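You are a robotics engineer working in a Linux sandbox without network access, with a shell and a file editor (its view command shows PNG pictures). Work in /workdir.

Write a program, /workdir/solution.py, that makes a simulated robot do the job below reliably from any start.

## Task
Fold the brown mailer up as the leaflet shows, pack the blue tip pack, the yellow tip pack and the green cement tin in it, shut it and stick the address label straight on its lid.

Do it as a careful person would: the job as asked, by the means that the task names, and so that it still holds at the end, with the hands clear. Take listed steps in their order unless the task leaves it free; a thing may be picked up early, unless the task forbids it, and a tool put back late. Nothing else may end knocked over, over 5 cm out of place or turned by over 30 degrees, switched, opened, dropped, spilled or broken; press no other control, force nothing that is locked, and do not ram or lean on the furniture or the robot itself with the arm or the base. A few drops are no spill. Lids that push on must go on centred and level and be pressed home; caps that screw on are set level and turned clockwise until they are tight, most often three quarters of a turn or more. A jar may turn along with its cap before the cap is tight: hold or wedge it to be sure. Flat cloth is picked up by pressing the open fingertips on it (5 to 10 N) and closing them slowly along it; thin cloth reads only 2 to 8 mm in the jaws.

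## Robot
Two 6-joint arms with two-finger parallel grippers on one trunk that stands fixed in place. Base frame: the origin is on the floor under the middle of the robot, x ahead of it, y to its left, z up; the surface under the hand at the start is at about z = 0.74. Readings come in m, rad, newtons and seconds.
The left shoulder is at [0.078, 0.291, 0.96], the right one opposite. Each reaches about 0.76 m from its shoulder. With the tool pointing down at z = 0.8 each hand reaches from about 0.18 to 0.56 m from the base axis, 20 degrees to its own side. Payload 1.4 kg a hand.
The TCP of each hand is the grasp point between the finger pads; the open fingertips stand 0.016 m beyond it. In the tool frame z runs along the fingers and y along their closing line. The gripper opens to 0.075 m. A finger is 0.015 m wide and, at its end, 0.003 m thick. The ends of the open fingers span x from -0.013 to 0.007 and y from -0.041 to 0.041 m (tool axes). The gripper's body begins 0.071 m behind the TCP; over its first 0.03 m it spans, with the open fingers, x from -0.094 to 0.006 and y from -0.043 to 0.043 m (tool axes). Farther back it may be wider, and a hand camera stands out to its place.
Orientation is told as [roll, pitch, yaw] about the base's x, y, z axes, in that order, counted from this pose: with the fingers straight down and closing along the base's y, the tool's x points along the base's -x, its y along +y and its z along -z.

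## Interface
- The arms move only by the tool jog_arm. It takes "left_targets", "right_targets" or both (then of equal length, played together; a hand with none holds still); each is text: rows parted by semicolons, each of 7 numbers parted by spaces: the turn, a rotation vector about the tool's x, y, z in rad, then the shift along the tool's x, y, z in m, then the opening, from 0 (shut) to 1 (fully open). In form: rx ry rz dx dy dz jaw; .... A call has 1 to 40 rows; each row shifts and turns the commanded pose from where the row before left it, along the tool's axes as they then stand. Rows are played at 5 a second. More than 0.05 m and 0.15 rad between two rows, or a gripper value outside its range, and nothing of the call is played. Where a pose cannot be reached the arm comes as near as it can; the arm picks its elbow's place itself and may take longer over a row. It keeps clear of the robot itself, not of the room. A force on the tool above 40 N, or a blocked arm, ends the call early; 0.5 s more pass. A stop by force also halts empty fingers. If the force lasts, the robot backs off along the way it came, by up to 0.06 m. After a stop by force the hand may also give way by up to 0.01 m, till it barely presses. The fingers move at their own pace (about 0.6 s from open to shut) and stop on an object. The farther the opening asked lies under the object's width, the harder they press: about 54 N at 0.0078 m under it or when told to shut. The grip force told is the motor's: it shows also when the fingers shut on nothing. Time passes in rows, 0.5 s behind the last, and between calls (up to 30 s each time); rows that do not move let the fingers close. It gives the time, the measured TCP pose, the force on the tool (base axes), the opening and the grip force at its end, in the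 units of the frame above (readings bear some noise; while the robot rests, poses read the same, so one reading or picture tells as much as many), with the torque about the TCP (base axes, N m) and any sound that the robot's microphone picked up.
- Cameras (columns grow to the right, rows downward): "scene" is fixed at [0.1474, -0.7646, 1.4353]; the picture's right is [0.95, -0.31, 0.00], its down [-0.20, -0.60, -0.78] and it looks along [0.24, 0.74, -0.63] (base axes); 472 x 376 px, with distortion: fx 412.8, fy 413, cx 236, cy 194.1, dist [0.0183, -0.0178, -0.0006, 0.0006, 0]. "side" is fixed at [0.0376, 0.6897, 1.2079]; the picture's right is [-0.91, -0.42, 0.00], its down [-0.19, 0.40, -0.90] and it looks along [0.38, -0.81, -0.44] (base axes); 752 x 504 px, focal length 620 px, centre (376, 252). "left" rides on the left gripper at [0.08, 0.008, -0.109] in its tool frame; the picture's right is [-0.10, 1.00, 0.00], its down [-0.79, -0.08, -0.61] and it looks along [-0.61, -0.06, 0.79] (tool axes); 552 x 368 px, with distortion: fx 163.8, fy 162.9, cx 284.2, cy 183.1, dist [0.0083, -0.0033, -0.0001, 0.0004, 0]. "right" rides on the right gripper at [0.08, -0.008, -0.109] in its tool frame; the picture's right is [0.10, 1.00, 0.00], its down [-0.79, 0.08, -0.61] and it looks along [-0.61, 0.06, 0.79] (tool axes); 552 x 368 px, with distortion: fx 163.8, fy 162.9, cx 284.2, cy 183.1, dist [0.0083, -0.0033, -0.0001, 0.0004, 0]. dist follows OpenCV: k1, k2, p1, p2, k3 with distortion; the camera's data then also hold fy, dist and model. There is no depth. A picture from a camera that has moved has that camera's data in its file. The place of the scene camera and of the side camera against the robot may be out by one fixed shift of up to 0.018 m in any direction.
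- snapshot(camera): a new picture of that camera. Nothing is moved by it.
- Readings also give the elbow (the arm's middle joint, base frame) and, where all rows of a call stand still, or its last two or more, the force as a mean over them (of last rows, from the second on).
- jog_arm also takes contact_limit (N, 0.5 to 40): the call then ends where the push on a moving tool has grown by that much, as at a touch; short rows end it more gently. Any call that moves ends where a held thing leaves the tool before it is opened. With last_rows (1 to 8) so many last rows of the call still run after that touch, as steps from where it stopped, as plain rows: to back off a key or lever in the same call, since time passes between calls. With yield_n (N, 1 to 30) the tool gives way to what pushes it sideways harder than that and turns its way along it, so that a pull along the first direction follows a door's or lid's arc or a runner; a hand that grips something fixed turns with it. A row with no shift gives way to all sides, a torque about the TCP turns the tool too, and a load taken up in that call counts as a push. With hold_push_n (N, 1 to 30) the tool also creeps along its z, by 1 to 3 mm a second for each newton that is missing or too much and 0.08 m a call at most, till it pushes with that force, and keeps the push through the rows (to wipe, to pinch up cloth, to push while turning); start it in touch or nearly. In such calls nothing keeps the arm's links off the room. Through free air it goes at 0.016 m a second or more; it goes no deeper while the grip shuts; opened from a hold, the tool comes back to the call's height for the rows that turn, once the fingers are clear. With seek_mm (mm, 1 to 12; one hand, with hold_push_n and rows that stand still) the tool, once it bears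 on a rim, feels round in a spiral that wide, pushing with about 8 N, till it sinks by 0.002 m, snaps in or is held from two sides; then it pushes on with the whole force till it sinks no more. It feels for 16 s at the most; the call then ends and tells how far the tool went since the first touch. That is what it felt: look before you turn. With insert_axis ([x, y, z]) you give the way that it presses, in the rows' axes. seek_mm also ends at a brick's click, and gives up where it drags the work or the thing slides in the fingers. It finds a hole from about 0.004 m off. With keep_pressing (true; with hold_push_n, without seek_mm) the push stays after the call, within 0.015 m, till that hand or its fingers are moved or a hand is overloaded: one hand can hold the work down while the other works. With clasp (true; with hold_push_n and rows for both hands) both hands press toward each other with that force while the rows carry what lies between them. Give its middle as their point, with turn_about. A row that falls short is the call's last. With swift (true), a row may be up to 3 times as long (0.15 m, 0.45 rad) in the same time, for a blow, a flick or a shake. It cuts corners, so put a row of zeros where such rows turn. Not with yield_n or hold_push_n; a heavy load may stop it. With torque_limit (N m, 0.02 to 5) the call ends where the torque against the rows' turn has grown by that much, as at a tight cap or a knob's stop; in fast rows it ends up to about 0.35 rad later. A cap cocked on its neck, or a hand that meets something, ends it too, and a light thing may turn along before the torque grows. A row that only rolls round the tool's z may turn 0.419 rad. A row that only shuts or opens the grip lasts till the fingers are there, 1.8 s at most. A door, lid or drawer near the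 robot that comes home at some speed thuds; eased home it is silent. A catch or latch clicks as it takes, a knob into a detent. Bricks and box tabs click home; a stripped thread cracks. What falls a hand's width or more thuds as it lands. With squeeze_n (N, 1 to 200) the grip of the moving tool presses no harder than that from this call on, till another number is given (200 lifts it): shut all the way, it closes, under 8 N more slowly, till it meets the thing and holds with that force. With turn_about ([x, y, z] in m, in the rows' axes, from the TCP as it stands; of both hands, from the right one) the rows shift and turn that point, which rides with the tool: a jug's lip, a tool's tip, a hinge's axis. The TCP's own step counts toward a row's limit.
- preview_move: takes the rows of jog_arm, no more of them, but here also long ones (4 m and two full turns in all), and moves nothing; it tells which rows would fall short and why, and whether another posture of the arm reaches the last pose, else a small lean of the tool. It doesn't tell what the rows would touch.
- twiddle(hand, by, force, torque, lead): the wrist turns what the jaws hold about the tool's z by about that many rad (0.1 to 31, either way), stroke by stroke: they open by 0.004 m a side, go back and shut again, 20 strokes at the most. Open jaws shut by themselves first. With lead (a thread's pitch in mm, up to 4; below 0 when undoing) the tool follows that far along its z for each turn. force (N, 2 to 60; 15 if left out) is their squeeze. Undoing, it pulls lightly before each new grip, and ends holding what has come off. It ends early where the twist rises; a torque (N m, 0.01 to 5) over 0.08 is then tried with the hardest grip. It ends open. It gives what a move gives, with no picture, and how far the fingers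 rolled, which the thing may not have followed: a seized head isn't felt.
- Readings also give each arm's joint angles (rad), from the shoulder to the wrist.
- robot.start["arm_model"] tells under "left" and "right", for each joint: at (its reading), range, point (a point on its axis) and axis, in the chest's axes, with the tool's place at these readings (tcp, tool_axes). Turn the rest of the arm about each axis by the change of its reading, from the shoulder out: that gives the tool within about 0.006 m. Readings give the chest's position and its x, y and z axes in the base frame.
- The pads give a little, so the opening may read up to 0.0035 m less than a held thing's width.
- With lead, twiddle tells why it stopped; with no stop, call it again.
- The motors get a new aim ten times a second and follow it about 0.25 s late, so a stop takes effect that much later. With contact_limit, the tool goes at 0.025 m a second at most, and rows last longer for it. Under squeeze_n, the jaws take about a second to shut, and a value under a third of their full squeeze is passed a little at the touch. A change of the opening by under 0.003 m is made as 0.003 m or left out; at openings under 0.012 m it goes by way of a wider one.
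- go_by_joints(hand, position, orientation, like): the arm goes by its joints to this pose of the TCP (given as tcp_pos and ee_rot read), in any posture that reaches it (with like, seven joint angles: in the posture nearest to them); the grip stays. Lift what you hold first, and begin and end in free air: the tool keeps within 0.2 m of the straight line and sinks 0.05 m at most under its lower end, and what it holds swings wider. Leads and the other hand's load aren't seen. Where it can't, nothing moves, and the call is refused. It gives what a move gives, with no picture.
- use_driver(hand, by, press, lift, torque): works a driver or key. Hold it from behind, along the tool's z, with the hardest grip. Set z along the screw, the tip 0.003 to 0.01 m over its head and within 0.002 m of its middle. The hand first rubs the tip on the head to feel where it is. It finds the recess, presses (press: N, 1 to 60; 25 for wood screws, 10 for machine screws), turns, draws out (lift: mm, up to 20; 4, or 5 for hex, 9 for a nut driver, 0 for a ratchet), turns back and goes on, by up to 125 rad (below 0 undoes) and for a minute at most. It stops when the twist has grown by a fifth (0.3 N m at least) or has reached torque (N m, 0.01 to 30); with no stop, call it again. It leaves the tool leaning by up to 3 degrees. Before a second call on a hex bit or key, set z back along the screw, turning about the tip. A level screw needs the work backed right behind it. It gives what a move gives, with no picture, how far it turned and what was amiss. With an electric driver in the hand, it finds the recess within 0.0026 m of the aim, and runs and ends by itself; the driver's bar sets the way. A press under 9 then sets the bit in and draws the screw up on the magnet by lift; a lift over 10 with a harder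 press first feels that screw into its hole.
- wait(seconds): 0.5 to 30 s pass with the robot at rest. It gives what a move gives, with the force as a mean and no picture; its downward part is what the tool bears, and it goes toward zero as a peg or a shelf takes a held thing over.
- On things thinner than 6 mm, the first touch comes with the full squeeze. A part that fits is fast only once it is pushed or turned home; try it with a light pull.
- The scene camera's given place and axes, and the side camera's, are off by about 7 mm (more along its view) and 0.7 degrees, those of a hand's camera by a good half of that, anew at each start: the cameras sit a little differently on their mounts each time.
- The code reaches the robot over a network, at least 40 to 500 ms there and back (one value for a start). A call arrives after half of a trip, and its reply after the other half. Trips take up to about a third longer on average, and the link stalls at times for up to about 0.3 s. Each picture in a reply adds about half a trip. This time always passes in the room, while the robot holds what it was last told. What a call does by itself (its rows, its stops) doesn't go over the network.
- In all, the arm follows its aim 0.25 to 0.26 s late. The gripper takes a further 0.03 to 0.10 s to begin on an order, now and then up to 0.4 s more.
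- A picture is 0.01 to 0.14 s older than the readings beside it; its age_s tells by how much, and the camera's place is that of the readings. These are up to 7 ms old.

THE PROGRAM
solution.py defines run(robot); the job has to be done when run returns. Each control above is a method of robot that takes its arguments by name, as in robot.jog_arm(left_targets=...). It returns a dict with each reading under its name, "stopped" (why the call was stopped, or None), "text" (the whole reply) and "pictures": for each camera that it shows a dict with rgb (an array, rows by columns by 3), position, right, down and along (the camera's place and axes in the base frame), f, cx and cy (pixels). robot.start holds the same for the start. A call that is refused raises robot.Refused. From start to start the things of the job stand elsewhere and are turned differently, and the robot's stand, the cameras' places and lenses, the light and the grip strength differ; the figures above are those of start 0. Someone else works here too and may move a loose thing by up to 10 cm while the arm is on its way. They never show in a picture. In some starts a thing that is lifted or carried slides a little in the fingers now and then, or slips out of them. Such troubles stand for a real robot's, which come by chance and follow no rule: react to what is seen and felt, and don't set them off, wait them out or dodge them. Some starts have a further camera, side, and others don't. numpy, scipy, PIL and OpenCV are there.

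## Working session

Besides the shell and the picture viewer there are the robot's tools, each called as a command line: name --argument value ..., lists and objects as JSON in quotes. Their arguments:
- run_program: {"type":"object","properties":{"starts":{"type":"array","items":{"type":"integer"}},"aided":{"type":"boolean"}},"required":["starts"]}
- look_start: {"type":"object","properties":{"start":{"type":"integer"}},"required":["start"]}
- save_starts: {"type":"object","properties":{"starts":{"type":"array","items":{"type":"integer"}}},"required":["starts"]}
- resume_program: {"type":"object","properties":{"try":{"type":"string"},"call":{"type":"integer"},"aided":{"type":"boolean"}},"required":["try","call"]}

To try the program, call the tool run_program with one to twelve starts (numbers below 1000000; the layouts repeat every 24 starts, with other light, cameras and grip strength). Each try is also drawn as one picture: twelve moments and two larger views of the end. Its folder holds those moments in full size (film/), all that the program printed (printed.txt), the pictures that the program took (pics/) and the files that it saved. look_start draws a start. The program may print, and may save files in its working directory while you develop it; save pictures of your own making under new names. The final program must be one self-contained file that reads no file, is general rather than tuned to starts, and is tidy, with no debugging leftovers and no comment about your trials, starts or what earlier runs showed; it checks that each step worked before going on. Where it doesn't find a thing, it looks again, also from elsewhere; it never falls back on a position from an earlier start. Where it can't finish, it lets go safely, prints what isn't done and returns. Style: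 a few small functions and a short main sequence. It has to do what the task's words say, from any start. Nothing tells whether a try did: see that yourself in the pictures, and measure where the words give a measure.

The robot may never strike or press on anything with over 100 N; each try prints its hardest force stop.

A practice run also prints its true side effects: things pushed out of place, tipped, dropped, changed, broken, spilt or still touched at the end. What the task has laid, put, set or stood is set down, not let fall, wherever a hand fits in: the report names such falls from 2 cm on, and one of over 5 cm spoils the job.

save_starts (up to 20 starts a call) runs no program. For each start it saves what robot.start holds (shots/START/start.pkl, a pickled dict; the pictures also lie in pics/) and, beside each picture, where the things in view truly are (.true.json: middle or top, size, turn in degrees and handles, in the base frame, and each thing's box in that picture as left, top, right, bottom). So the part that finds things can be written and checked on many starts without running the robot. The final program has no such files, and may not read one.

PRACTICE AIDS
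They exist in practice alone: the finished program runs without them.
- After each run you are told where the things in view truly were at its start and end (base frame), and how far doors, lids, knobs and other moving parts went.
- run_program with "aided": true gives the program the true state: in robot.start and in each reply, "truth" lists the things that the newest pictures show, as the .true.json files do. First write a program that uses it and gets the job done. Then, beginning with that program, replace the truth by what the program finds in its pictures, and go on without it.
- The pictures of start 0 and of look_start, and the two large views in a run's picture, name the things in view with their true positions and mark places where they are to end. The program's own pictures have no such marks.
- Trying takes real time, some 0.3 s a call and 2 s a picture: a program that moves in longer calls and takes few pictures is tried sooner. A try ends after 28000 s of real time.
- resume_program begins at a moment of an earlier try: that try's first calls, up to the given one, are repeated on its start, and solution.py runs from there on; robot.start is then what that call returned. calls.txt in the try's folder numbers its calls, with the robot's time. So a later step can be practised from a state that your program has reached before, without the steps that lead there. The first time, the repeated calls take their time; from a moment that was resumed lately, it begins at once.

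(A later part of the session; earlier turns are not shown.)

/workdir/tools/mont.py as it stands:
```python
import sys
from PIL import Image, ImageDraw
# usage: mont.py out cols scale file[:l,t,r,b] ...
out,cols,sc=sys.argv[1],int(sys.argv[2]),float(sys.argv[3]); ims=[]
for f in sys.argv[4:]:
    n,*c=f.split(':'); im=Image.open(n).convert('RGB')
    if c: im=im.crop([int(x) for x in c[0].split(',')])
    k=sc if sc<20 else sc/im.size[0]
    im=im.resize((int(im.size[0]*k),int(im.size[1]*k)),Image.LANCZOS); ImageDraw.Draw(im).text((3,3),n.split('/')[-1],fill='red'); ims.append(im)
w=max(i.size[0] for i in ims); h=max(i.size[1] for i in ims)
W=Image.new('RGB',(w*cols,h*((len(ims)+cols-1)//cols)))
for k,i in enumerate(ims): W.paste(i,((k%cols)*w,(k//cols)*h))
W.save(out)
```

```bash
cd /workdir; cp bak/168/final_solution.py solution.py; ls runs/170_start207; python3 tools/mont.py v/m.png 2 1.3 runs/170_start207/at_scene.png runs/170_start207/at_side.png runs/170_start207/at_left.png runs/170_start207/at_right.png; cat src/e_move.py
```

```text
at_left.png
at_right.png
at_scene.png
at_side.png
calls.txt
film
film.png
pics
printed.txt
solution.py


# ---------------------------------------------------------------- moving

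NONE = np.zeros(3)
DOWN = np.diag([-1., 1, -1])
HEEL, TOE, PALM = TIP + .006 * U, TIP - .006 * U, np.array([.006, 0, -.057])
LENS, FOCUS = np.array([.08, 0, -.109]), np.array([.01, 0, .1])
OFF_STAND = np.array([.187, 0, .869])    # No command may put a hand's camera both behind and below this.
OTHER = {'left': 'right', 'right': 'left'}
FINGERS = np.flatnonzero(HAND[:, 2] > -.045)
TIPS = np.flatnonzero(HAND[:, 2] > -.01)
Option = namedtuple('Option', 'index grade cost true told margins')


class Failed(Exception):
    """A step did not work out."""


class Aim:
    """Where a point of a hand is to be in the mailer's frame, and the force it is to exert there.
    With finger -1 or 1, the point rides on that finger."""

    def __init__(self, p, R, jaw=0., force=NONE, point=TIP, finger=0):
        self.p, self.R, self.jaw, self.force = np.array(p, float), R, jaw, np.array(force, float)
        self.point, self.finger = point, finger

    @property
    def spot(self):
        return self.point + V * self.finger * self.jaw / 2

    @property
    def tcp(self):
        return self.p - self.R @ self.spot

    def but(self, **changes):
        return Aim(**{**vars(self), **changes})

    def by(self, shift, **changes):
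        return self.but(p=self.p + shift, **changes)

    def on(self, point, finger=0):
        """The same pose, told by another point of the hand."""
        same = self.but(point=point, finger=finger)
        return same.by(self.tcp - same.tcp)

    def moved(self, R, t):
        return self.but(p=R @ self.p + t, R=R @ self.R, force=R @ self.force)

    def turned(self, point, axis, degrees):
        R = turn(axis, degrees)
        return self.moved(R, point - R @ point)

    def toward(self, end, step, push):
        """Aims on the straight way to another one, at most a step and a change of force apart."""
        start = self.on(end.point, end.finger)
        spin = log(start.R.T @ end.R)
        n = int(max(norm(end.p - start.p) / step, norm(spin) / .1, norm(end.force - start.force) / push,
                    abs(end.jaw - start.jaw) / .02) - 1e-6) + 1
        return [Aim(start.p + (end.p - start.p) * k, start.R @ exp(spin * k), start.jaw + (end.jaw - start.jaw) * k,
                    start.force + (end.force - start.force) * k, end.point, end.finger) for k in np.arange(1, n + 1) / n]


def stepped(start, way):
    """The poses from a start along a way, each within one row of the one before."""
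    poses = [start]
    for p, R, jaw in way:
        p0, R0, _ = poses[-1]
        spin = log(R0.T @ R)
        n = int(max(norm(p - p0) / .048, norm(spin) / .145)) + 1
        poses += [(p0 + (p - p0) * k, R0 @ exp(spin * k), jaw) for k in np.arange(1, n + 1) / n]
    return poses


def row(before, after):
    (p0, R0, _), (p, R, jaw) = before, after
    return ' '.join(f'{x:.6f}' for x in (*log(R0.T @ R), *(p - p0) @ R0, min(jaw / OPEN, 1)))


def graded(margins, ample):
    """A score for margins: the worst one counts most, and none counts beyond what is ample."""
    share = np.minimum(margins / ample, 1)
    return share.min(-1) + .1 * share.mean(-1)


class Mover:
    """Drives the soft arms. It needs arms, pose (the mailer's frame), angles and blocks."""
    AMPLE = np.array([.2, .01, .01, .01, .02])

    def __init__(self, robot):
        self.robot, self.last, self.clicks = robot, robot.start, 0
        self.command, self.goal, self.wanted, self.loads = {}, {}, {}, {}

    def joints(self, hand):
        return np.array(self.last[hand + '_joint angles'])[JOINTS]

    def measured(self, hand):
        """The tool's pose as it is read, and the opening last asked for."""
        R = Rotation.from_euler('xyz', self.last[hand + '_ee_rot']).as_matrix() @ DOWN
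        return np.array(self.last[hand + '_tcp_pos']), R, self.goal[hand].jaw if hand in self.goal else OPEN

    def anchor(self, hand):
        """Tells a hand to be where it is. Rows are relative, and after a stop it is not known just where they start from."""
        with suppress(self.robot.Refused):
            self.robot.go_by_joints(hand=hand, position=self.last[hand + '_tcp_pos'], orientation=self.last[hand + '_ee_rot'],
                                    like=self.last[hand + '_joint angles'])
        self.command[hand], self.wanted[hand] = self.measured(hand), self.joints(hand)

    def resume(self, *hands):
        """Takes the aims up from where the hands are."""
        for hand in hands:
            self.anchor(hand)
            self.goal[hand] = Aim(*self.arms[hand].true(self.joints(hand))[:2], self.command[hand][2], point=NONE)

    def astray(self, hand):
        """Whether a free hand is not where it is told to be."""
        return abs(self.joints(hand) - self.arms[hand].joints(*self.command[hand][:2])).max() > .025

    def aim(self, hand):
        """The hand's last aim."""
        R, t = self.pose
        return self.goal[hand].moved(R.T, -R.T @ t)

    def felt(self, hand):
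        """The last aim as it came true: where the hand has got to and what force it exerts."""
        arm, goal, q = self.arms[hand], self.goal[hand], self.joints(hand)
        give = arm.effort(np.tile(q, (3, 1)), np.eye(3), goal.spot).T / (GAIN * FRICTION)[:, None]
        force = goal.force + np.linalg.lstsq(give, (self.wanted[hand] - q) / FRICTION, rcond=None)[0]
        tcp, R = arm.true(q, arm.effort(q, force, goal.spot))[:2]
        return goal.but(p=tcp + R @ goal.spot, R=R, force=force).moved(self.pose[0].T, -self.pose[0].T @ self.pose[1])

    def solve(self, hand, aims):
        """Readings and joint torques for aims."""
        R, t = self.pose
        tcp, axes_, force, spot = (np.array([getattr(a, k) for a in aims]) for k in ('tcp', 'R', 'force', 'spot'))
        q, effort = self.arms[hand].readings(tcp @ R.T + t, R @ axes_, force @ R.T, spot)
        return q, effort * bearable(effort)[:, None]

    def holding(self, hand):
        return self.goal[hand].force[2] < -12

    def width(self, hand):
        return self.last[hand + '_width']

    def move(self, step=.02, push=6, squeeze=None, brace=False, **ways):
        """Takes one hand or both along straight lines through their aims.
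        With brace, the hand that holds the mailer down pushes back as hard as the other one pushes."""
        paths, plans = {}, {}
        for hand, way in ways.items():
            paths[hand] = aims = [self.aim(hand)]
            for end in way if isinstance(way, list) else [way]:
                aims += aims[-1].toward(end, step, push)
            if brace and self.holding(OTHER[hand]):
                hold = self.aim(OTHER[hand])
                paths[OTHER[hand]] = [hold.but(force=[*-.8 * a.force[:2], hold.force[2]]) for a in aims]
        for hand, aims in paths.items():
            q, effort = self.solve(hand, aims)
            if self.arms[hand].slack(q[1:]).min() < -.3:
                raise Failed(f'the {hand} hand cannot reach')
            rub, commands = np.zeros(6), []
            for change, command in zip(np.diff(q, axis=0), (q + effort / GAIN)[1:]):
                rub = np.where(abs(change) > 5e-4 if hand in ways else False, np.sign(change) * FRICTION, rub)
                commands.append(command + rub)
            plans[hand] = commands, [a.jaw for a in aims[1:]], q[-1], aims[-1]
        self.play(plans, **{'squeeze_n': squeeze} if squeeze else {})

    def play(self, plans, **limits):
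        """Sends joint commands as poses of the tool."""
        ways = {}
        for hand, (commands, jaws, self.wanted[hand], end) in plans.items():
            arm, self.goal[hand] = self.arms[hand], end.moved(*self.pose)
            commands = np.clip(commands, np.maximum(arm.low + .02, [-9, -9, CRANK + .24, -9, -9, -9]), arm.high - .02)
            ways[hand] = list(zip(*arm.chain(commands)[:2], jaws))
        while ways:
            ways = self.send(ways, limits)

    def send(self, ways, limits):
        """Makes one call, and gives what is left of the ways. Card that slides out of the jaws only interrupts them."""
        ways = {hand: stepped(self.command[hand], way) for hand, way in ways.items()}
        count = max(map(len, ways.values()))
        ways = {hand: (way + way[-1:] * count)[:count] for hand, way in ways.items()}
        self.last = self.robot.jog_arm(**{hand + '_targets': ';'.join(map(row, way, way[1:41])) for hand, way in ways.items()}, **limits)
        self.clicks += self.last['text'].count('click')
        trouble = self.last['stopped'] or ('out of reach' if 'out of reach' in self.last['text'] else '')
        slipped = re.search(r'row (\d+).*left the tool', trouble)
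        if slipped and not self.loads:
            told, wanted = self.command, dict(self.wanted)
            self.command = {hand: self.measured(hand) for hand in HANDS}
            for hand in set(HANDS) - set(ways):
                self.send({hand: [told[hand]]}, limits)
            for hand in ways:
                self.anchor(hand)
            self.wanted = wanted
            return {hand: way[int(slipped[1]):] for hand, way in ways.items()}
        if trouble:
            self.resume(*HANDS)
            raise Failed(f'a move was cut short: {trouble}')
        self.command.update({hand: way[:41][-1] for hand, way in ways.items()})
        return {hand: way[41:] for hand, way in ways.items() if count > 41}

    def follow(self, hand, at, marks, limit=10, steer=.5):
        """Tracks the aims at(mark) of a fold, and learns on the way how hard the card resists."""
        ahead = lambda m: unit(at(m + .5).p - at(m - .5).p)
        along, across = 0, NONE
        for before, mark in zip(marks, marks[1:]):
            self.move(**{hand: [at(m).but(force=at(m).force + along * ahead(m) + across) for m in ((before + mark) / 2, mark)]},
                      brace=True)
            extra = self.felt(hand).force - at(mark).force
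            self.trace('step', hand, mark)
            if norm(extra) > limit:
                raise Failed('the card is jammed')
            along = extra @ ahead(mark)
            across = steer * (extra - along * ahead(mark))

    # ---- finding room for the hands

    def margins(self, hand, q, jaws, states, touch=()):
        """For readings [..., step, joint]: the margins to joint ends, table, stand, card and other things."""
        R, t = self.pose
        centres, radii = self.arms[hand].balls(q, jaws)
        local, n = (centres - t) @ R, len(HAND)
        working = np.r_[FINGERS, n + len(LINKS):len(radii)]
        card = np.full(q.shape[:-1], 1.)
        for k, state in enumerate(states):
            step = k if len(states) > 1 else slice(None)
            for name, gaps in card_gaps(local[..., step, :, :], radii, {**self.angles, **state}).items():
                card[..., step] = np.minimum(card[..., step], np.delete(gaps, working if name in touch else [], -1).min(-1))
        things = np.min([(block.gaps(centres) - radii).min(-1) for name, block in self.blocks().items() if name not in touch], 0)
        return np.stack([self.arms[hand].leeway(q), np.delete(centres[..., 2] - radii, TIPS, -1).min(-1) - TABLE,
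                         (np.maximum(centres[..., :n, 0] - .17, centres[..., :n, 2] - .85) - radii[:n]).min(-1),
                         card, things], -1)

    def rank(self, hand, options, states, touch=(), keep=12, least=0):
        """The best of some options, each a cost and a list of aims: score, aims, true and commanded spheres."""
        arm, (costs, ways) = self.arms[hand], zip(*options)
        q, effort = (x.reshape(len(ways), -1, 6) for x in self.solve(hand, [a for way in ways for a in way]))
        able = np.flatnonzero(np.minimum(arm.slack(q), arm.slack(q + effort / GAIN) + .1).min(1) > least)
        if not len(able):
            raise Failed(f'the {hand} hand cannot reach')
        jaws = np.array([[a.jaw for a in way] for way in ways])
        steps = np.arange(max(len(states), q.shape[1])) % q.shape[1]
        margins = self.margins(hand, q[able][:, steps], jaws[able][:, steps], states, touch).min(1)
        tcp, R = arm.chain((q + effort / GAIN)[able])[:2]
        margins[:, 2] = np.minimum(margins[:, 2], (tcp + R @ LENS - OFF_STAND)[..., ::2].max(2).min(1) + .005)
        grades, costs = graded(margins, self.AMPLE), np.array(costs)[able]
        return [Option(k, grades[i], costs[i], arm.balls(q[k], jaws[k]), arm.balls((q + effort / GAIN)[k], OPEN), margins[i])
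                for i in np.argsort(costs - grades)[:keep] for k in [able[i]]]

    def pair(self, first, second):
        """The indices of the two ranked options, one for each hand, that go best together."""
        def score(a, b, gap=1.):
            return min(a.grade, b.grade, 1.1 * (gap - .015) / .025) + .1 * (a.grade + b.grade) - a.cost - b.cost
        best = -np.inf, None, None
        for a, b in sorted(product(first, second), key=lambda both: -score(*both))[:8000]:
            if score(a, b) <= best[0]:
                break
            gap = gap_between(a.told, b.told).min()
            if score(a, b, gap) > best[0]:
                best = max(best, (score(a, b, min(gap, gap_between(a.true, b.true).min())), a, b), key=lambda found: found[0])
        a, b = best[1:]
        self.trace('pair', a, b)
        return a.index, b.index

    def travel(self, hand, aim):
        """Takes a hand through free air to an aim, and sees that it gets there."""
        for _ in range(2):
            if self.astray(hand):
                self.trace('astray', hand)
                self.resume(hand)
            self.route(hand, aim)
            if not self.astray(hand):
                break

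    def route(self, hand, aim):
        """Goes to an aim by the joints and around what is in the way. The hand leans if it cannot reach."""
        arm, other, (R, t) = self.arms[hand], OTHER[hand], self.pose
        across = np.cross(aim.p + (t - arm.foot) @ R, Z)
        aims = [aim.turned(aim.p, across, lean).but(force=NONE) for lean in range(0, 25, 3)]
        ends = self.solve(hand, aims)[0]
        choice = np.minimum(arm.slack(ends), -.02).argmax()
        start, end, aim = self.wanted[hand], ends[choice], aims[choice]
        if arm.slack(end) < -.2:
            raise Failed(f'the {hand} hand cannot reach')
        blocked = [self.arms[other].balls(q, OPEN) for q in (self.joints(other), self.arms[other].joints(*self.command[other][:2]))]
        random, share = np.random.default_rng(0), np.linspace(0, 1, 7)[:, None]
        for count, spread in (1, 0), (40, .3), (150, .6):
            vias = start + (end - start) * np.array([[.3], [.7]]) + spread * np.array([.6, .7, .7, 1, 1, 1]) * (
                random.normal(size=(count, 1, 6)) + .4 * random.normal(size=(count, 2, 6)))
            nodes = np.concatenate([np.tile(start, (count, 1, 1)), vias, np.tile(end, (count, 1, 1))], 1)
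            q = (nodes[:, :-1, None] + np.diff(nodes, axis=1)[:, :, None] * share).reshape(count, -1, 6)
            balls = arm.balls(q, OPEN)
            gap = np.minimum(*(gap_between(balls, b) for b in blocked)) - .01
            low = (balls[0][..., 2] - balls[1]).min(-1) - TABLE
            margins = np.dstack([self.margins(hand, q, aim.jaw, [{}]), gap, low])
            ample = np.array([.1, .03, .02, .03, .04, .03, .035])
            tips = balls[0][..., :1, :]
            need = np.minimum(*(margins[0, k] + .1 * norm(tips - tips[0, k], axis=-1) for k in (0, -1)))
            need = np.minimum(need, ample * [0, 1, 1, 1, 1, 1, 1])
            lack = np.maximum((need - margins) / np.maximum(need, ample / 3), .1).max(1)
            best = (lack.max(1) + .03 * abs(np.diff(nodes, axis=1)).max(2).sum(1)).argmin()
            if lack[best].max() < .2:
                break
        self.trace('travel', hand, count, lack[best], margins[best])
        commands = [q for a, b in zip(nodes[best], nodes[best, 1:]) for q in np.linspace(a, b, int(abs(b - a).max() / .11) + 2)[1:]]
        jaws = np.where(np.arange(len(commands)) < len(commands) // 3, self.goal[hand].jaw, aim.jaw)
        self.play({hand: (commands, jaws, end, aim)})
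```

View /workdir/v/m.png

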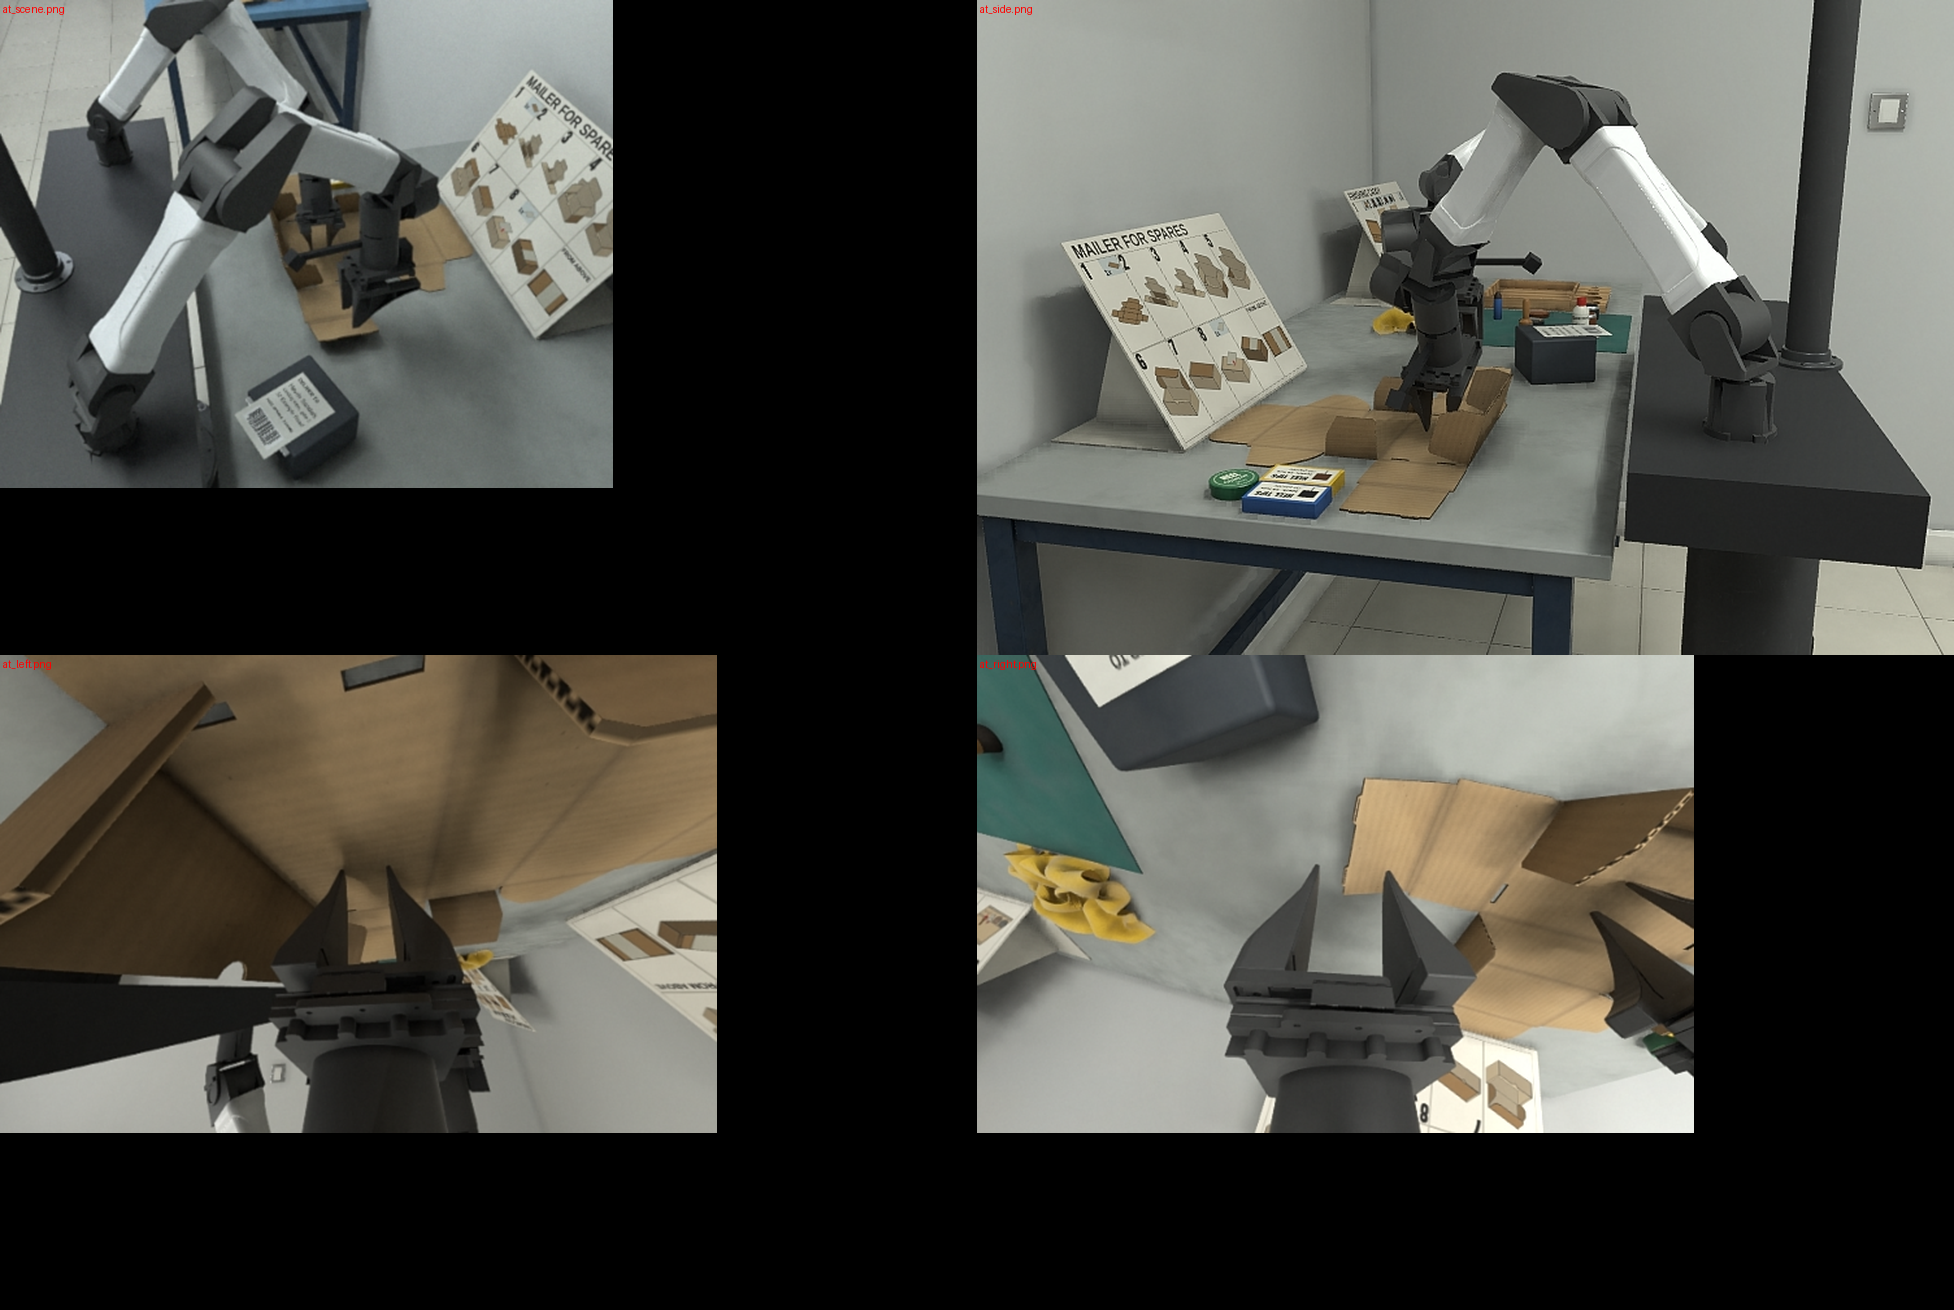

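```bash
cd /workdir && cat src/b_arm.py | sed -n 1,135p; cat src/f_hand.py
```

```text
# ---------------------------------------------------------------- the arms

JOINTS = [0, 1, 3, 4, 5, 6]
GAIN = np.array([80, 80, 80, 10, 10, 10.])
LAG = np.array([.142, .142, .142, .162, .162, .162])
FRICTION = np.array([2.5, 4.5, 4, 3, 2.5, 4]) * 1e-3
SAG = rad([.05, .05, .02, .29, .6, 0])
SHOULDER, UPPER, FORE, CRANK, DROP = .02, .264, .2523, .2404, .074
WRIST = np.array([-.044, 0, -.1663])
TIP = np.array([0, 0, .016])
OPEN = .075


def balls_along(a, b, r, n):
    return [(*p, r) for p in np.linspace(a, b, n)]


def hand_balls():
    """Spheres that fill the shut hand, in tool axes, and the way each one goes as the jaws open."""
    finger = [(-.003, .0015, .013, .003), (.003, .0015, .013, .003), (.002, .002, .005, .004), (-.008, .002, .005, .004)]
    finger += balls_along((.001, .003, -.005), (-.018, .003, -.005), .005, 3)
    finger += balls_along((-.001, .005, -.018), (-.029, .005, -.018), .007, 3)
    finger += balls_along((-.005, .009, -.036), (-.048, .009, -.038), .011, 4)
    finger += balls_along((-.009, .015, -.058), (-.08, .015, -.058), .015, 4)
    body = [b for y in (-.03, 0, .03) for b in balls_along((-.012, y, -.078), (-.076, y, -.078), .018, 3)]
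    body += balls_along((-.044, 0, -.105), (-.044, 0, -.166), .031, 3)
    body += balls_along((0, 0, -.125), (.055, 0, -.125), .01, 4) + [(.085, 0, -.117, .02)]
    balls = np.vstack([finger, np.array(finger) * [1, -1, 1, 1], body])
    return balls, np.repeat([.5, -.5, 0], [len(finger), len(finger), len(body)])


HAND, SPREAD = hand_balls()
LINKS = [.032, .032, .032, .028, .028, .05, .068, .066, .056, .049, .046, .042, .045, .045, .045, .045]


class Arm:
    """Closed-form kinematics. error holds six joint offsets, then the mount's shift and turn."""

    def __init__(self, model, chest, error):
        self.side = np.sign(model['point'][0][1])
        self.foot = np.array([*model['point'][0][:2], model['point'][1][2]]) + chest
        self.low, self.high = np.array(model['range'])[JOINTS].T
        self.error, self.load = error, np.zeros((0, 4))

    def chain(self, q):
        """TCP, tool axes, joint points and joint axes of the nominal arm."""
        q = np.moveaxis(np.asarray(q), -1, 0)[..., None]
        out = U * np.cos(q[0]) - V * self.side * np.sin(q[0])
        across = np.cross(Z, out)
        way = lambda angle: out * np.sin(angle) + Z * np.cos(angle)
        pitch = q[1] + q[2] + q[3]
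        shoulder = self.foot + SHOULDER * out
        elbow = shoulder + UPPER * way(q[1])
        knuckle = elbow + FORE * way(q[1] + q[2] - CRANK)
        wrist = knuckle + DROP * way(pitch)
        swing = way(pitch - np.pi / 2)
        z = way(pitch) * np.sin(q[4]) - across * self.side * np.cos(q[4])
        x = -swing * np.cos(q[5]) + np.cross(z, swing) * self.side * np.sin(q[5])
        R = np.stack([x, np.cross(z, x), z], -1)
        points = np.stack([self.foot + 0 * out, shoulder, elbow, knuckle, wrist, wrist], -2)
        spins = np.stack([0 * out - Z * self.side, across, across, across, swing * self.side, -z * self.side], -2)
        return wrist - R @ WRIST, R, points, spins

    def joints(self, tcp, R):
        """Nominal joint angles for a pose; out of reach, the elbow's angle is below its range."""
        wrist = tcp + R @ WRIST - self.foot
        out = unit(wrist * [1, 1, 0])
        z = R[..., 2]
        pitch = np.arctan2(-dot(z, out), -z[..., 2]) + np.pi
        r = dot(wrist, out) - SHOULDER - DROP * np.sin(pitch)
        h = wrist[..., 2] - DROP * np.cos(pitch)
        c = (r * r + h * h - UPPER ** 2 - FORE ** 2) / (2 * UPPER * FORE)
        bend = np.arccos(np.clip(c, -1, 1))
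        q1 = np.arctan2(r, h) - np.arctan2(FORE * np.sin(bend), UPPER + FORE * np.cos(bend))
        swing = -out * np.cos(pitch)[..., None] + Z * np.sin(pitch)[..., None]
        return np.stack([-self.side * np.arctan2(out[..., 1], out[..., 0]), q1,
                         bend + CRANK - np.maximum(c - 1, 0), pitch - q1 - bend - CRANK,
                         np.arccos(np.clip(-self.side * dot(z, np.cross(Z, out)), -1, 1)),
                         np.arctan2(self.side * dot(R[..., 0], np.cross(z, swing)), -dot(R[..., 0], swing))], -1)

    def slack(self, q):
        """How far the joints are from their ends and from a stretched elbow."""
        return np.minimum(np.minimum(q - self.low, self.high - q).min(-1), q[..., 2] - CRANK - .33)

    def leeway(self, q):
        """The slack, or less if wrist and elbow are truly much nearer to their ends than they read."""
        true = self.joints(*self.true(q)[:2])
        return np.minimum(self.slack(q), np.minimum(self.high[3] + .1 - true[..., 3], true[..., 2] - CRANK))

    def effort(self, q, force, point=TIP):
        """Joint torques that put a force on the work at a point of the tool."""
        tcp, R, points, spins = self.chain(q)
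        return dot(np.cross(spins, (tcp + apply(R, point))[..., None, :] - points), np.asarray(force)[..., None, :])

    def sag(self, q, effort=0):
        """How far the links stand from their readings, by offsets and under load."""
        tcp, R, points, spins = self.chain(q)
        middles = np.stack([points[..., 1:3, :].mean(-2), points[..., 2:4, :].mean(-2), points[..., 4, :],
                            tcp + R @ [-.03, 0, -.09]], -2)
        borne = np.array([[12, 10, 8, 8], [12, 10, 8, 8], [0, 10, 8, 8], [0, 0, 8, 8], [0, 0, 0, 8], [0, 0, 0, 8]])
        load = dot(np.cross(borne @ middles - borne.sum(1)[:, None] * points, -Z), spins) - effort
        return self.error[:6] + SAG * load + np.tanh(load / .1) * [0, 0, 0, .0024, 0, 0]

    def true(self, q, effort=0):
        """The chain as it truly stands at these readings."""
        tcp, R, points, spins = self.chain(q + self.sag(q, effort))
        B = exp(self.error[9:12])
        place = lambda p: (p - self.foot) @ B.T + self.foot + self.error[6:9]
        return place(tcp), B @ R, place(points), spins @ B.T

    def readings(self, tcp, R, force=np.zeros(3), point=TIP):
        """Readings at which the tool truly has this pose, and the torques for the force."""
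        B = exp(self.error[9:12])
        q = self.joints((tcp - self.foot - self.error[6:9]) @ B + self.foot, B.T @ R)
        effort = self.effort(q, force, point)
        return q - self.sag(q, effort), effort

    def balls(self, q, jaw):
        """Spheres that fill hand and arm: centres and radii."""
        tcp, R, points, spins = self.true(q)
        hand = HAND[:, :3] + SPREAD[:, None] * V * np.asarray(jaw)[..., None, None]
        shoulder, elbow, knuckle, wrist = (points[..., k, :] for k in (1, 2, 3, 4))
        swing, down = spins[..., 4, :] * self.side, unit(wrist - knuckle)
        crook = elbow + np.cross(unit(knuckle - elbow), .045 * spins[..., 2, :]) - .018 * self.side * spins[..., 2, :]
        arm = [wrist - .072 * swing, wrist - .035 * swing, wrist + .035 * swing, wrist + .07 * swing + .022 * down,
               wrist + .07 * swing - .015 * down, knuckle + .015 * down]
        arm += [crook + (knuckle - crook) * k for k in np.linspace(.12, .84, 6)]
        arm += [shoulder + (elbow - shoulder) * k for k in np.linspace(.25, 1, 4)]
        hand, load = (tcp[..., None, :] + p @ np.swapaxes(R, -1, -2) for p in (hand, self.load[:, :3]))
        return np.concatenate([hand, np.stack(arm, -2), load], -2), np.r_[HAND[:, 3], LINKS, self.load[:, 3]]


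def bearable(effort):


# ---------------------------------------------------------------- handling

SURVEY = [(.38, .12, .91, 15, -25, 0), (.43, .16, .87, 35, -35, 30), (.49, .06, .88, 18, 0, 40), (.36, -.04, .87, 10, 0, 90),
          (.33, .07, .88, 0, 0, -30), (.4, .03, .87, 8, 0, -90), (.47, -.06, .87, 30, 10, -40), (.36, .05, .87, 38, 30, -20)]
LOOKOUTS = [(.36, .3, .95, 35, 0, 0), (.25, .25, .95, 0, 0, 60), (.45, .2, .97, 50, 20, 0)]
Load = namedtuple('Load', 'grip low high')


def pointing(out, tilt, roll):
    """Tool axes with the fingers tilted from straight down toward a level direction; unrolled, the camera is behind them."""
    return axes(out * np.sin(rad(tilt)) - Z * np.cos(rad(tilt)), -out) @ turn(Z, roll)


class Handler(Watcher):
    """Moves that all steps share."""
    keeper = None

    def hover(self, hand, x, y, z, tilt, swing=0, roll=0, jaw=OPEN):
        """Travels to a place given for the left hand, or to its mirror image for the right one."""
        (R, t), arm = self.pose, self.arms[hand]
        place = np.array([x, y * arm.side, z])
        out = turn(Z, swing * arm.side) @ unit((place - arm.foot) * [1, 1, 0])
        self.travel(hand, Aim(place, pointing(out, tilt, roll * arm.side), jaw).moved(R.T, -R.T @ t))

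    def leave(self, hand):
        """Takes a pressing hand off its work."""
        if self.goal[hand].force.any():
            slack = self.aim(hand).but(force=NONE)
            self.move(**{hand: [slack, slack.by(Z * .01), slack.by(unit(Z - slack.R[:, 2]) * .05)]})

    def park(self, *hands):
        """Puts hands up on their own sides."""
        for hand in hands:
            self.leave(hand)
            if norm(self.goal[hand].tcp - [.3, .3 * self.arms[hand].side, .97]) > .03:
                self.hover(hand, .3, .3, .97, 17, jaw=self.goal[hand].jaw)

    def approach(self, hand, aim, look=True):
        """Travels to an aim, once the other hand has made room for it, and sees that the mailer is still there."""
        other = OTHER[hand]
        there = self.arms[hand].balls(self.solve(hand, [aim])[0][0], aim.jaw)
        busy = self.goal[other].force.any() or self.goal[other].jaw == 0
        if not busy and gap_between(there, self.arms[other].balls(self.joints(other), OPEN)) < .04:
            self.park(other)
        self.leave(hand)
        self.travel(hand, aim)
        if look and self.look(hand) > .018:
            raise Failed('the mailer has moved')

    def touch_down(self, hand, aim, push=6, look=True):
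        """Comes down gently on an aim, and presses."""
        self.approach(hand, aim.by(Z * .045), look)
        self.move(**{hand: [aim.by(Z * h, force=NONE) for h in (.008, .004, .001, -.001)] + [aim.but(force=aim.force * Z)]}, push=push)

    def grasped(self, hand, low=.0008, high=.005):
        self.trace('pinch', hand)
        if not low < self.width(hand) < high:
            raise Failed(f'the {hand} hand missed its grip')

    def pinch(self, hand, aim, way=None, high=.005):
        """Comes in along the fingers, or from another way, and shuts them on card."""
        aim = aim.on(TIP).but(force=NONE, jaw=.03)
        self.approach(hand, aim.by(-aim.R[:, 2] * .055 if way is None else way))
        self.move(**{hand: [aim, aim.but(jaw=0)]}, step=.012, squeeze=200)
        self.grasped(hand, high=high)
        if norm(self.felt(hand).p - aim.p) > .016:
            raise Failed(f'the {hand} hand has run into the card')

    def let_go(self, hand, jaw=.03, back=.055, up=0.):
        aim = self.felt(hand).on(TIP).but(force=NONE)
        self.move(**{hand: [aim, aim.but(jaw=jaw), aim.by(Z * up - aim.R[:, 2] * back, jaw=jaw)]})

    def steady(self, hand):
        """Sees that a hand that holds the mailer has not slipped off it."""
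        self.trace('steady', hand)
        if self.felt(hand).p[2] < self.aim(hand).p[2] - .01:
            raise Failed(f'the {hand} hand has slipped off')

    def carries(self, hand):
        """Whether a hand still has the thing that it took."""
        if hand in self.loads and not self.loads[hand].low < self.width(hand) < self.loads[hand].high:
            self.unload(hand)
        return hand in self.loads

    def unload(self, hand):
        del self.loads[hand]
        self.arms[hand].load = np.zeros((0, 4))

    def back_off(self):
        """Frees the hands from whatever they touch but do not carry, and parks them. One that keeps the mailer in shape stays."""
        hands = [hand for hand in HANDS if hand != self.keeper]
        for hand in sorted(hands, key=self.holding):
            with suppress(Failed):
                if self.carries(hand):
                    self.move(**{hand: self.felt(hand).by(Z * .04, force=NONE)})
                elif self.felt(hand).tcp[2] < .21 or self.width(hand) < .016:
                    self.let_go(hand, np.clip(self.width(hand) + .01, .025, OPEN))
        for hand in sorted(hands, key=lambda hand: -self.felt(hand).tcp[2]):
            with suppress(Failed):
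                self.park(hand)

    def put_back(self):
        """Sets what the hands still carry down where they took it."""
        self.keeper = None
        for hand in filter(self.carries, HANDS):
            grip = self.loads[hand].grip.moved(self.pose[0].T, -self.pose[0].T @ self.pose[1])
            with suppress(Failed):
                self.approach(hand, grip.by(Z * .05), look=False)
                self.move(**{hand: grip}, step=.008)
                self.unload(hand)
        self.back_off()

    def stands(self, hand, spots, brace=NONE, height=CARD):
        """Ways for a hand to press the mailer down with both fingertips, each as hard as the soft arm may."""
        arm, (R, t) = self.arms[hand], self.pose
        costs, aims = [], []
        for (cost, spot), tilt, swing, flip in product(spots, (12, 28, 42), range(-120, 121, 30), (0, 180)):
            out = turn(Z, swing) @ unit(((t - arm.foot) @ R + [*spot, 0]) * [1, 1, 0])
            costs.append(cost)
            aims.append(Aim([*spot, height], pointing(out, tilt, flip), .03, brace - 25 * Z, TOE if flip else HEEL))
        q = self.solve(hand, aims)[0]
        forces = np.maximum((25 - 1.5 * self.attempt) * np.minimum(*(bearable(arm.effort(q, R @ f - 25 * Z)) for f in (NONE, 1.3 * brace))), 13)
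        slacks = arm.slack(self.solve(hand, [aim.by(Z * .05) for aim in aims])[0])
        return [(cost + (25 - f) / 40, [aim.but(force=brace - f * Z)])
                for cost, aim, f, slack in zip(costs, aims, forces, slacks) if slack > -.05]

    def team(self, hand, options, states, touch, spots, brace=NONE):
        """Picks one of the options for a hand's work, and has the other hand hold the mailer down for it."""
        other = OTHER[hand]
        work = self.rank(hand, options, states, touch, keep=40)
        stands = self.stands(other, spots, brace)
        held = self.aim(other).but(force=brace + self.aim(other).force * Z)
        if self.holding(other):
            stands += [(cost - .25, [held]) for cost, spot in spots if norm(held.p[:2] - spot) < .015]
        choice, stand = self.pair(work, self.rank(other, stands, states, keep=400))
        if stands[stand][1][0] is not held:
            self.leave(hand)
            self.touch_down(other, stands[stand][1][0])
        return choice

    def pick(self, hand, options, states, touch, later=None):
        """Picks one of the options for a hand's work next to the other hand, which may go to a later aim meanwhile."""
        beside = [self.aim(OTHER[hand])] + [later or self.aim(OTHER[hand])] * (len(options[0][1]) - 1)
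        other = self.rank(OTHER[hand], [(0, beside)], [{}], least=-np.inf)[0]._replace(grade=1.1)
        return self.pair(self.rank(hand, options, states, touch, keep=40), [other])[0]

    def watch(self, hand, point, normal):
        """Brings a hand's camera near to a face, as squarely as the hand can get at it."""
        arm, (R, t) = self.arms[hand], self.pose
        out, options = unit((point + (t - arm.foot) @ R) * [1, 1, 0]), []
        for tilt, swing, roll in product((5, 15, 25, 35, 45), (-30, 0, 30), range(-120, 121, 30)):
            aim = Aim(point, pointing(turn(Z, swing) @ out, tilt, roll), OPEN, point=FOCUS)
            options.append((1 + unit(aim.R @ (FOCUS - LENS)) @ normal, [aim]))
        self.approach(hand, options[self.pick(hand, options, [{}], [])][1][0], look=False)

    def check(self, name, expected, least, **spans):
        """Looks whether a crease that has just been bent has stayed so."""
        self.angles[name] = expected
        self.look(*HANDS, 'scene', spans={**spans, name: (0, expected + 20)})
        if self.angles[name] < least:
            raise Failed(f'the {name} has not stayed up')

    def persist(self, step, *creases, tries=4):
        """Runs a step. If it fails, the hands back off, look at the creases in question and try again."""
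        for self.attempt in range(tries):
            try:
                return step()
            except Failed as trouble:
                if self.attempt == tries - 1:
                    raise
                print(f'Trying again, as {trouble}.')
            self.back_off()
            for _ in range(2):
                with suppress(Failed):
                    self.look(*HANDS, *self.fixed, spans={name: (0, 90 if name == 'lid' else 110) for name in creases if name not in self.locked})

    def calibrate(self):
        """Finds the flat blank, and learns the errors of arms and cameras from pictures of it."""
        self.forget()
        views = [self.view(name) for name in (*HANDS, *self.fixed)]
        self.search(views, range(-180, 180, 30))
        self.state[POSE][2] = (self.state[POSE][2] + 270) % 360 - 270
        self.unsettle(.02, 4)
        for hand in HANDS:
            self.park(OTHER[hand])
            for place in SURVEY:
                self.hover(hand, *place)
                views.append(self.view(hand))
            self.sight_fingers([view for view in views if view.name == hand])
        self.park('right')
        met = self.refine(views, (2, 1.5, 1, .5, .25, .1, 0, 0))
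        self.trace('look', views, met)
        if met < .8:
            raise Failed('the flat mailer is not to be made out')

    def locate(self, name):
        """Finds a thing with all cameras, if need be from other places."""
        hand = 'right' if name == LABEL else 'left'
        for place in LOOKOUTS:
            with suppress(Failed):
                return self.find(name, [self.view(camera) for camera in (hand, *self.fixed)])
            self.hover(hand, *place)
        self.find(name, [self.view(hand)])

    def sight(self, hand, name, closely=True):
        """Looks at a thing from near by, and sees that it is still where it was."""
        before, view = self.things[name], self.view(hand)
        self.find(name, [view, self.view('scene')], view if closely else None)
        if norm(self.things[name].centre - before.centre) > .02:
            raise Failed(f'the {name} has moved')

    def place_of(self, name):
        """A thing's middle and turn in the mailer's frame."""
        (R, t), thing = self.pose, self.things[name]
        return (thing.centre - t) @ R, thing.yaw - self.state[POSE][2]
```

```bash
cd /workdir && sed -n 1,180p src/h_fold.py
```

```text
# ---------------------------------------------------------------- folding

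BEHIND = .017
ON_BASE = [(abs(u) * 2, (u, v)) for u, v in product((-.06, -.03, 0, .03, .06), (-.02, .01, .04))]
NEAR_FRONT = [(abs(u + .03) * 2, (u, v)) for u, v in product((-.07, -.05, -.03), (-.035, -.015))]
NEAR_BACK = [(abs(u) * 2 + (v < .06) * .05, (u, v)) for u, v in product((-.07, -.05, -.03, 0, .03, .05, .07), (.035, .09))]
AROUND_BACK = [(abs(u) * 2 + .1, (u, v)) for u, v in product((-.06, -.04, .04, .06), (-.01, .15, .19))]
MIDDLE = [(abs(u) * 2 + abs(v) * 3, (u, v)) for u, v in product((-.06, -.03, 0, .03, .06), (0, .02))]


def pad_on(name, angles, along, flip, tilt, angle, lean, depth=0., jaw=.03):
    """The pad of the rear finger behind a flap's free edge, its tip reaching by depth past that edge."""
    hinge, axis, way, up = crease(name, angles, 0)
    out, face = crease(name, angles, angle)[2:]
    leaning = turn(-axis, lean)
    R = leaning @ turn(way, tilt) @ axes(-up, axis * flip)
    corner = TIP - .006 * U * np.sign(np.round(R[:, 0] @ leaning @ up, 3))
    down = -leaning @ up if face @ leaning @ up > 0 else -out
    edge = hinge + axis * along + out * PANELS[name].reach() - face * CARD / 2
    return Aim(edge + depth * down, R, jaw, point=corner, finger=np.sign(R[:, 1] @ way))


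def pads_along(name, angles, alongs, fuss=1):
    """Places along a flap's edge and turns of the hand, with their costs."""
    return [(cost + fuss * abs(tilt) / 300, partial(pad_on, name, dict(angles), along, flip, tilt))
            for (cost, along), flip, tilt in product(alongs, (1, -1), (0, -12, 12, -24, 24, -36, 36))]


def sweeping(pad, angle, lean=25, depth=.013):
    """A pad on the back of a flap that stands at this angle."""
    aim = pad(angle, np.interp(angle, [15, 60, 120, 165], [lean, 20, 5, 3]), depth)
    return aim.by(Z * max(.002 - aim.p[2], 0))


def pinch_on(name, point, inward, flip, slant, angles):
    """Shut fingertips at a point of a panel, given on the flat blank; they point inward, turned by slant."""
    R, t = fold(angles)[name]
    return Aim(R @ [*point, CARD / 2] + t, R @ turn(Z, slant) @ axes(inward, np.cross(Z, inward) * flip))


def swung(grip, wall, given, angle, weight):
    """A firm grip on an ear, given for one angle of its wall, at another one. It bends the crease and bears down by a weight."""
    hinge, axis = crease(wall, {})[:2]
    aim = grip.turned(hinge, axis, angle - given)
    moment = np.interp(angle, [0, 15, 35], [0, .36, .22])
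    under = np.array([aim.p[0], hinge[1] - np.sign(hinge[1]) * moment / weight, aim.p[2]])
    return aim.on(aim.R.T @ (under - aim.tcp)).but(force=-weight * Z)


class Folder(Placer):
    upright = False

    def pry(self, hand, name, alongs, spots, angle):
        """Lifts a flap off the table by the friction of a pad on its edge, until its crease takes a set."""
        def at(pad, a):
            way, face = crease(name, flat, a)[2:]
            return pad(a, 5 - .3 * a, jaw=.045).but(force=(-way + .3 * face * min(1, a / 14)) * push)
        flat, push = {}, 6.5
        pads, out = pads_along(name, flat, alongs, 6), crease(name, flat, 0)[2]
        pad = pads[self.team(hand, [(cost, [at(pad, 0), at(pad, angle)]) for cost, pad in pads],
                             [{name: 0}, {name: angle}], flap(name), spots, 4 * out)][1]
        start = pad(0, 5, jaw=.045)
        self.approach(hand, start.by(out * .01 + Z * .03))
        self.move(**{hand: [start.by(out * .006 + Z * .004), start.by(out * .005, force=-3 * Z)]}, step=.01, push=1.5)
        floor = Z * self.felt(hand).p[2]
        self.trace('floor', hand)
        ramp = (.004, 1, 1.5), (.002, 2, 1), (0, 3, 1), (0, 3, 10), (0, push, 10)
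        self.move(**{hand: [start.by(floor + out * d, force=-inward * out - down * Z) for d, inward, down in ramp]}, push=1.5, brace=True)
        self.trace('seated', hand)
        self.move(**{hand: [at(pad, a).by(floor) for a in steps(0, angle, 3)]}, step=.006, push=1.5, brace=True)
        self.trace('pried', hand)
        end = self.aim(hand).but(force=NONE)
        self.move(**{hand: [end.by(out * .008), end.by(out * .03 + Z * .015)]}, brace=True)
        self.check(flap(name)[-1], .55 * (angle - 11), 9)

    def get_behind(self, hand, at, start, out):
        behind = at(start).by(out * BEHIND)
        self.approach(hand, behind.by(Z * .04))
        self.move(**{hand: [behind, at(start)]}, step=.01)

    def overbend(self, hand, name, alongs, spots, angle):
        """Pushes a flap that stands off the table over onto its neighbour, and lets it come back upright."""
        start, out = self.angles[name], crease(name, self.angles, 0)[2]
        pads, marks = pads_along(name, self.angles, alongs), np.linspace(start, angle, 6)
        at = partial(sweeping, pads[self.team(hand, [(cost, [sweeping(pad, a) for a in marks]) for cost, pad in pads],
                                              [{name: a} for a in marks], flap(name), spots, 3 * out)][1])
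        self.get_behind(hand, at, start, out)
        self.follow(hand, at, steps(start, angle, 14), 14)
        self.trace('over', hand)
        self.move(**{hand: [at(a) for a in steps(angle, angle * .44, 10)]}, brace=True)
        self.move(**{hand: at(angle * .44).by(out * .005 + Z * .04)})
        self.check(name, angle * .51, angle * .4)

    def swing_front(self):
        """Pinches the raised right front ear, and swings the front wall up by it until its crease takes a set."""
        def held(pad, raised, a):
            return swung(pad(raised, 90 - raised, .018, CARD).on(TIP).but(jaw=0), 'front', low, a, -3)

        def under(pad, raised, a):
            return pad(a, 90 - raised, .013)
        ear, low = 'right front ear', self.angles['front']
        start, pads = self.angles[ear], pads_along(ear, {'front': low}, [(0, 0)], 2)
        ways = [(cost + (raised - 50) / 100 + (43 - top) / 40, pad, raised, top)
                for (cost, pad), raised, top in product(pads, (50, 58, 66, 74), (43, 37))]
        options = [(cost, [under(*way, start).by(U * BEHIND), held(*way, low), held(*way, top)]) for cost, *way, top in ways]
        pad, raised, top = ways[self.team('right', options, [{}, {ear: 55}, {ear: 55, 'front': 40}], ['front', ear], NEAR_FRONT)][1:]
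        under, held = partial(under, pad, raised), partial(held, pad, raised)
        self.get_behind('right', under, start, U)
        shut = held(low).on(TIP).but(force=NONE)
        self.move(right=[under(a) for a in steps(start, raised - 10, 12)] + [shut.but(jaw=.012), shut], step=.01, squeeze=200)
        self.grasped('right')
        self.move(right=[held(a) for a in steps(low, top, 4)])
        self.trace('swung', 'right')
        self.move(right=[held(a).on(TIP).but(force=NONE) for a in steps(top, 18, 8)])
        self.let_go('right', back=.04)
        self.angles[ear] = max(start, .55 * (raised - 3))
        self.check('front', .55 * (top - 11), 9)

    def flatten_ear(self):
        """Pushes the front wall upright, pinches the ear that has raised it and sets that ear flat again."""
        def at(pad, a):
            return sweeping(pad, a, depth=np.interp(a, [55, 85], [.022, .015])).by(U * np.interp(a, [50, 85], [0, .014]))

        def pinched(pad, a):
            hinge, axis = crease(ear, {'front': 85})[:2]
            return pad(85, 5, .015, CARD).on(TIP).by(.026 * U, jaw=0).turned(hinge, axis, a)
        ear, start, pads = 'right front ear', self.angles['front'], pads_along('front', {}, [(0, -.092)], 20)
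        options = [(cost, [at(pad, start), at(pad, 50), pinched(pad, -30)]) for cost, pad in pads]
        pad = pads[self.team('right', options, [{}, {'front': 50}, {'front': 85}], ['front', ear], NEAR_FRONT, -3 * V)][1]
        self.get_behind('right', partial(at, pad), start, -V)
        self.follow('right', partial(at, pad), steps(start, 85, 14))
        self.move(right=[pinched(pad, 0).but(jaw=.02, force=2.5 * V + U), pinched(pad, 0).but(force=2 * V)], step=.006, squeeze=200, brace=True)
        self.grasped('right')
        eased = pinched(pad, -10)
        self.move(right=[eased, pinched(pad, -30), eased, eased.but(jaw=.04), eased.by(Z * .035, jaw=.04)])
        self.angles[ear] = 0
        self.check('front', 45, 15)

    def stand_front(self):
        """The front wall is too stiff to be pried off the table, so one of its ears serves as a handle."""
        ear = 'right front ear'
        self.settle()
        if self.angles['front'] < 9:
            if self.angles[ear] < 15:
                self.pry('right', ear, [(0, -.012), (.05, 0)], NEAR_FRONT, 54)
            self.swing_front()
        if self.angles[ear] > 9:
            self.flatten_ear()
        if self.angles['front'] < 60:
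            self.overbend('right', 'front', [(abs(u) * 2, u) for u in (-.07, -.05, -.03, .03, .05, .07)], ON_BASE, 148)

    def turn_front_ear(self, hand):
        """Pinches an ear of the standing front wall and turns it in, far past square, so that it stays in."""
        def at(flip, slant, a):
            return pinch_on(ear, (SIDES[hand] * .128, -.111), V, flip, slant, {'front': self.angles['front'] + 5, ear: a})
        ear, far = hand + ' front ear', [(0, (-SIDES[hand] * u, v)) for u, v in ((.06, 0), (.06, .1), (.135, 0))]
        self.settle()
        start, wall = self.angles[ear], {'front': self.angles['front'] + 5}
        ways = list(product((1, -1), range(-30, 31, 10), (max(start, first) for first in (10, 22, 34))))
        options = [((abs(slant) + first) / 200, [at(flip, slant, a) for a in np.linspace(first, 157, 5)]) for flip, slant, first in ways]
        *way, first = ways[self.team(hand, options, [{**wall, ear: a} for a in np.linspace(start, 157, 5)], [ear, 'front'], far)]
        at = partial(at, *way)
        astride = at(first).but(p=at((start + first) / 2).p, jaw=.045)
        self.approach(hand, astride.by(-astride.R[:, 2] * .04))
        self.move(**{hand: [astride, at(first)]}, step=.01, squeeze=200)
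        self.grasped(hand)
        self.move(**{hand: [at(a) for a in steps(first, 157, 10)]})
        self.trace('turned', hand)
        free = at(85).but(jaw=.025)
        self.move(**{hand: [at(a) for a in steps(157, 85, 10)] + [free, free.by(-free.R[:, 2] * .04)]})
        self.check(ear, 82, 60)

    def stand_back_ear(self, hand):
        ear, alongs = hand + ' back ear', [(0, SIDES[hand] * .008)]
        self.settle()
        if self.angles[ear] < 9:
            self.pry(hand, ear, alongs, NEAR_BACK, 50)
        self.overbend(hand, ear, alongs, NEAR_BACK + AROUND_BACK, 176)
```

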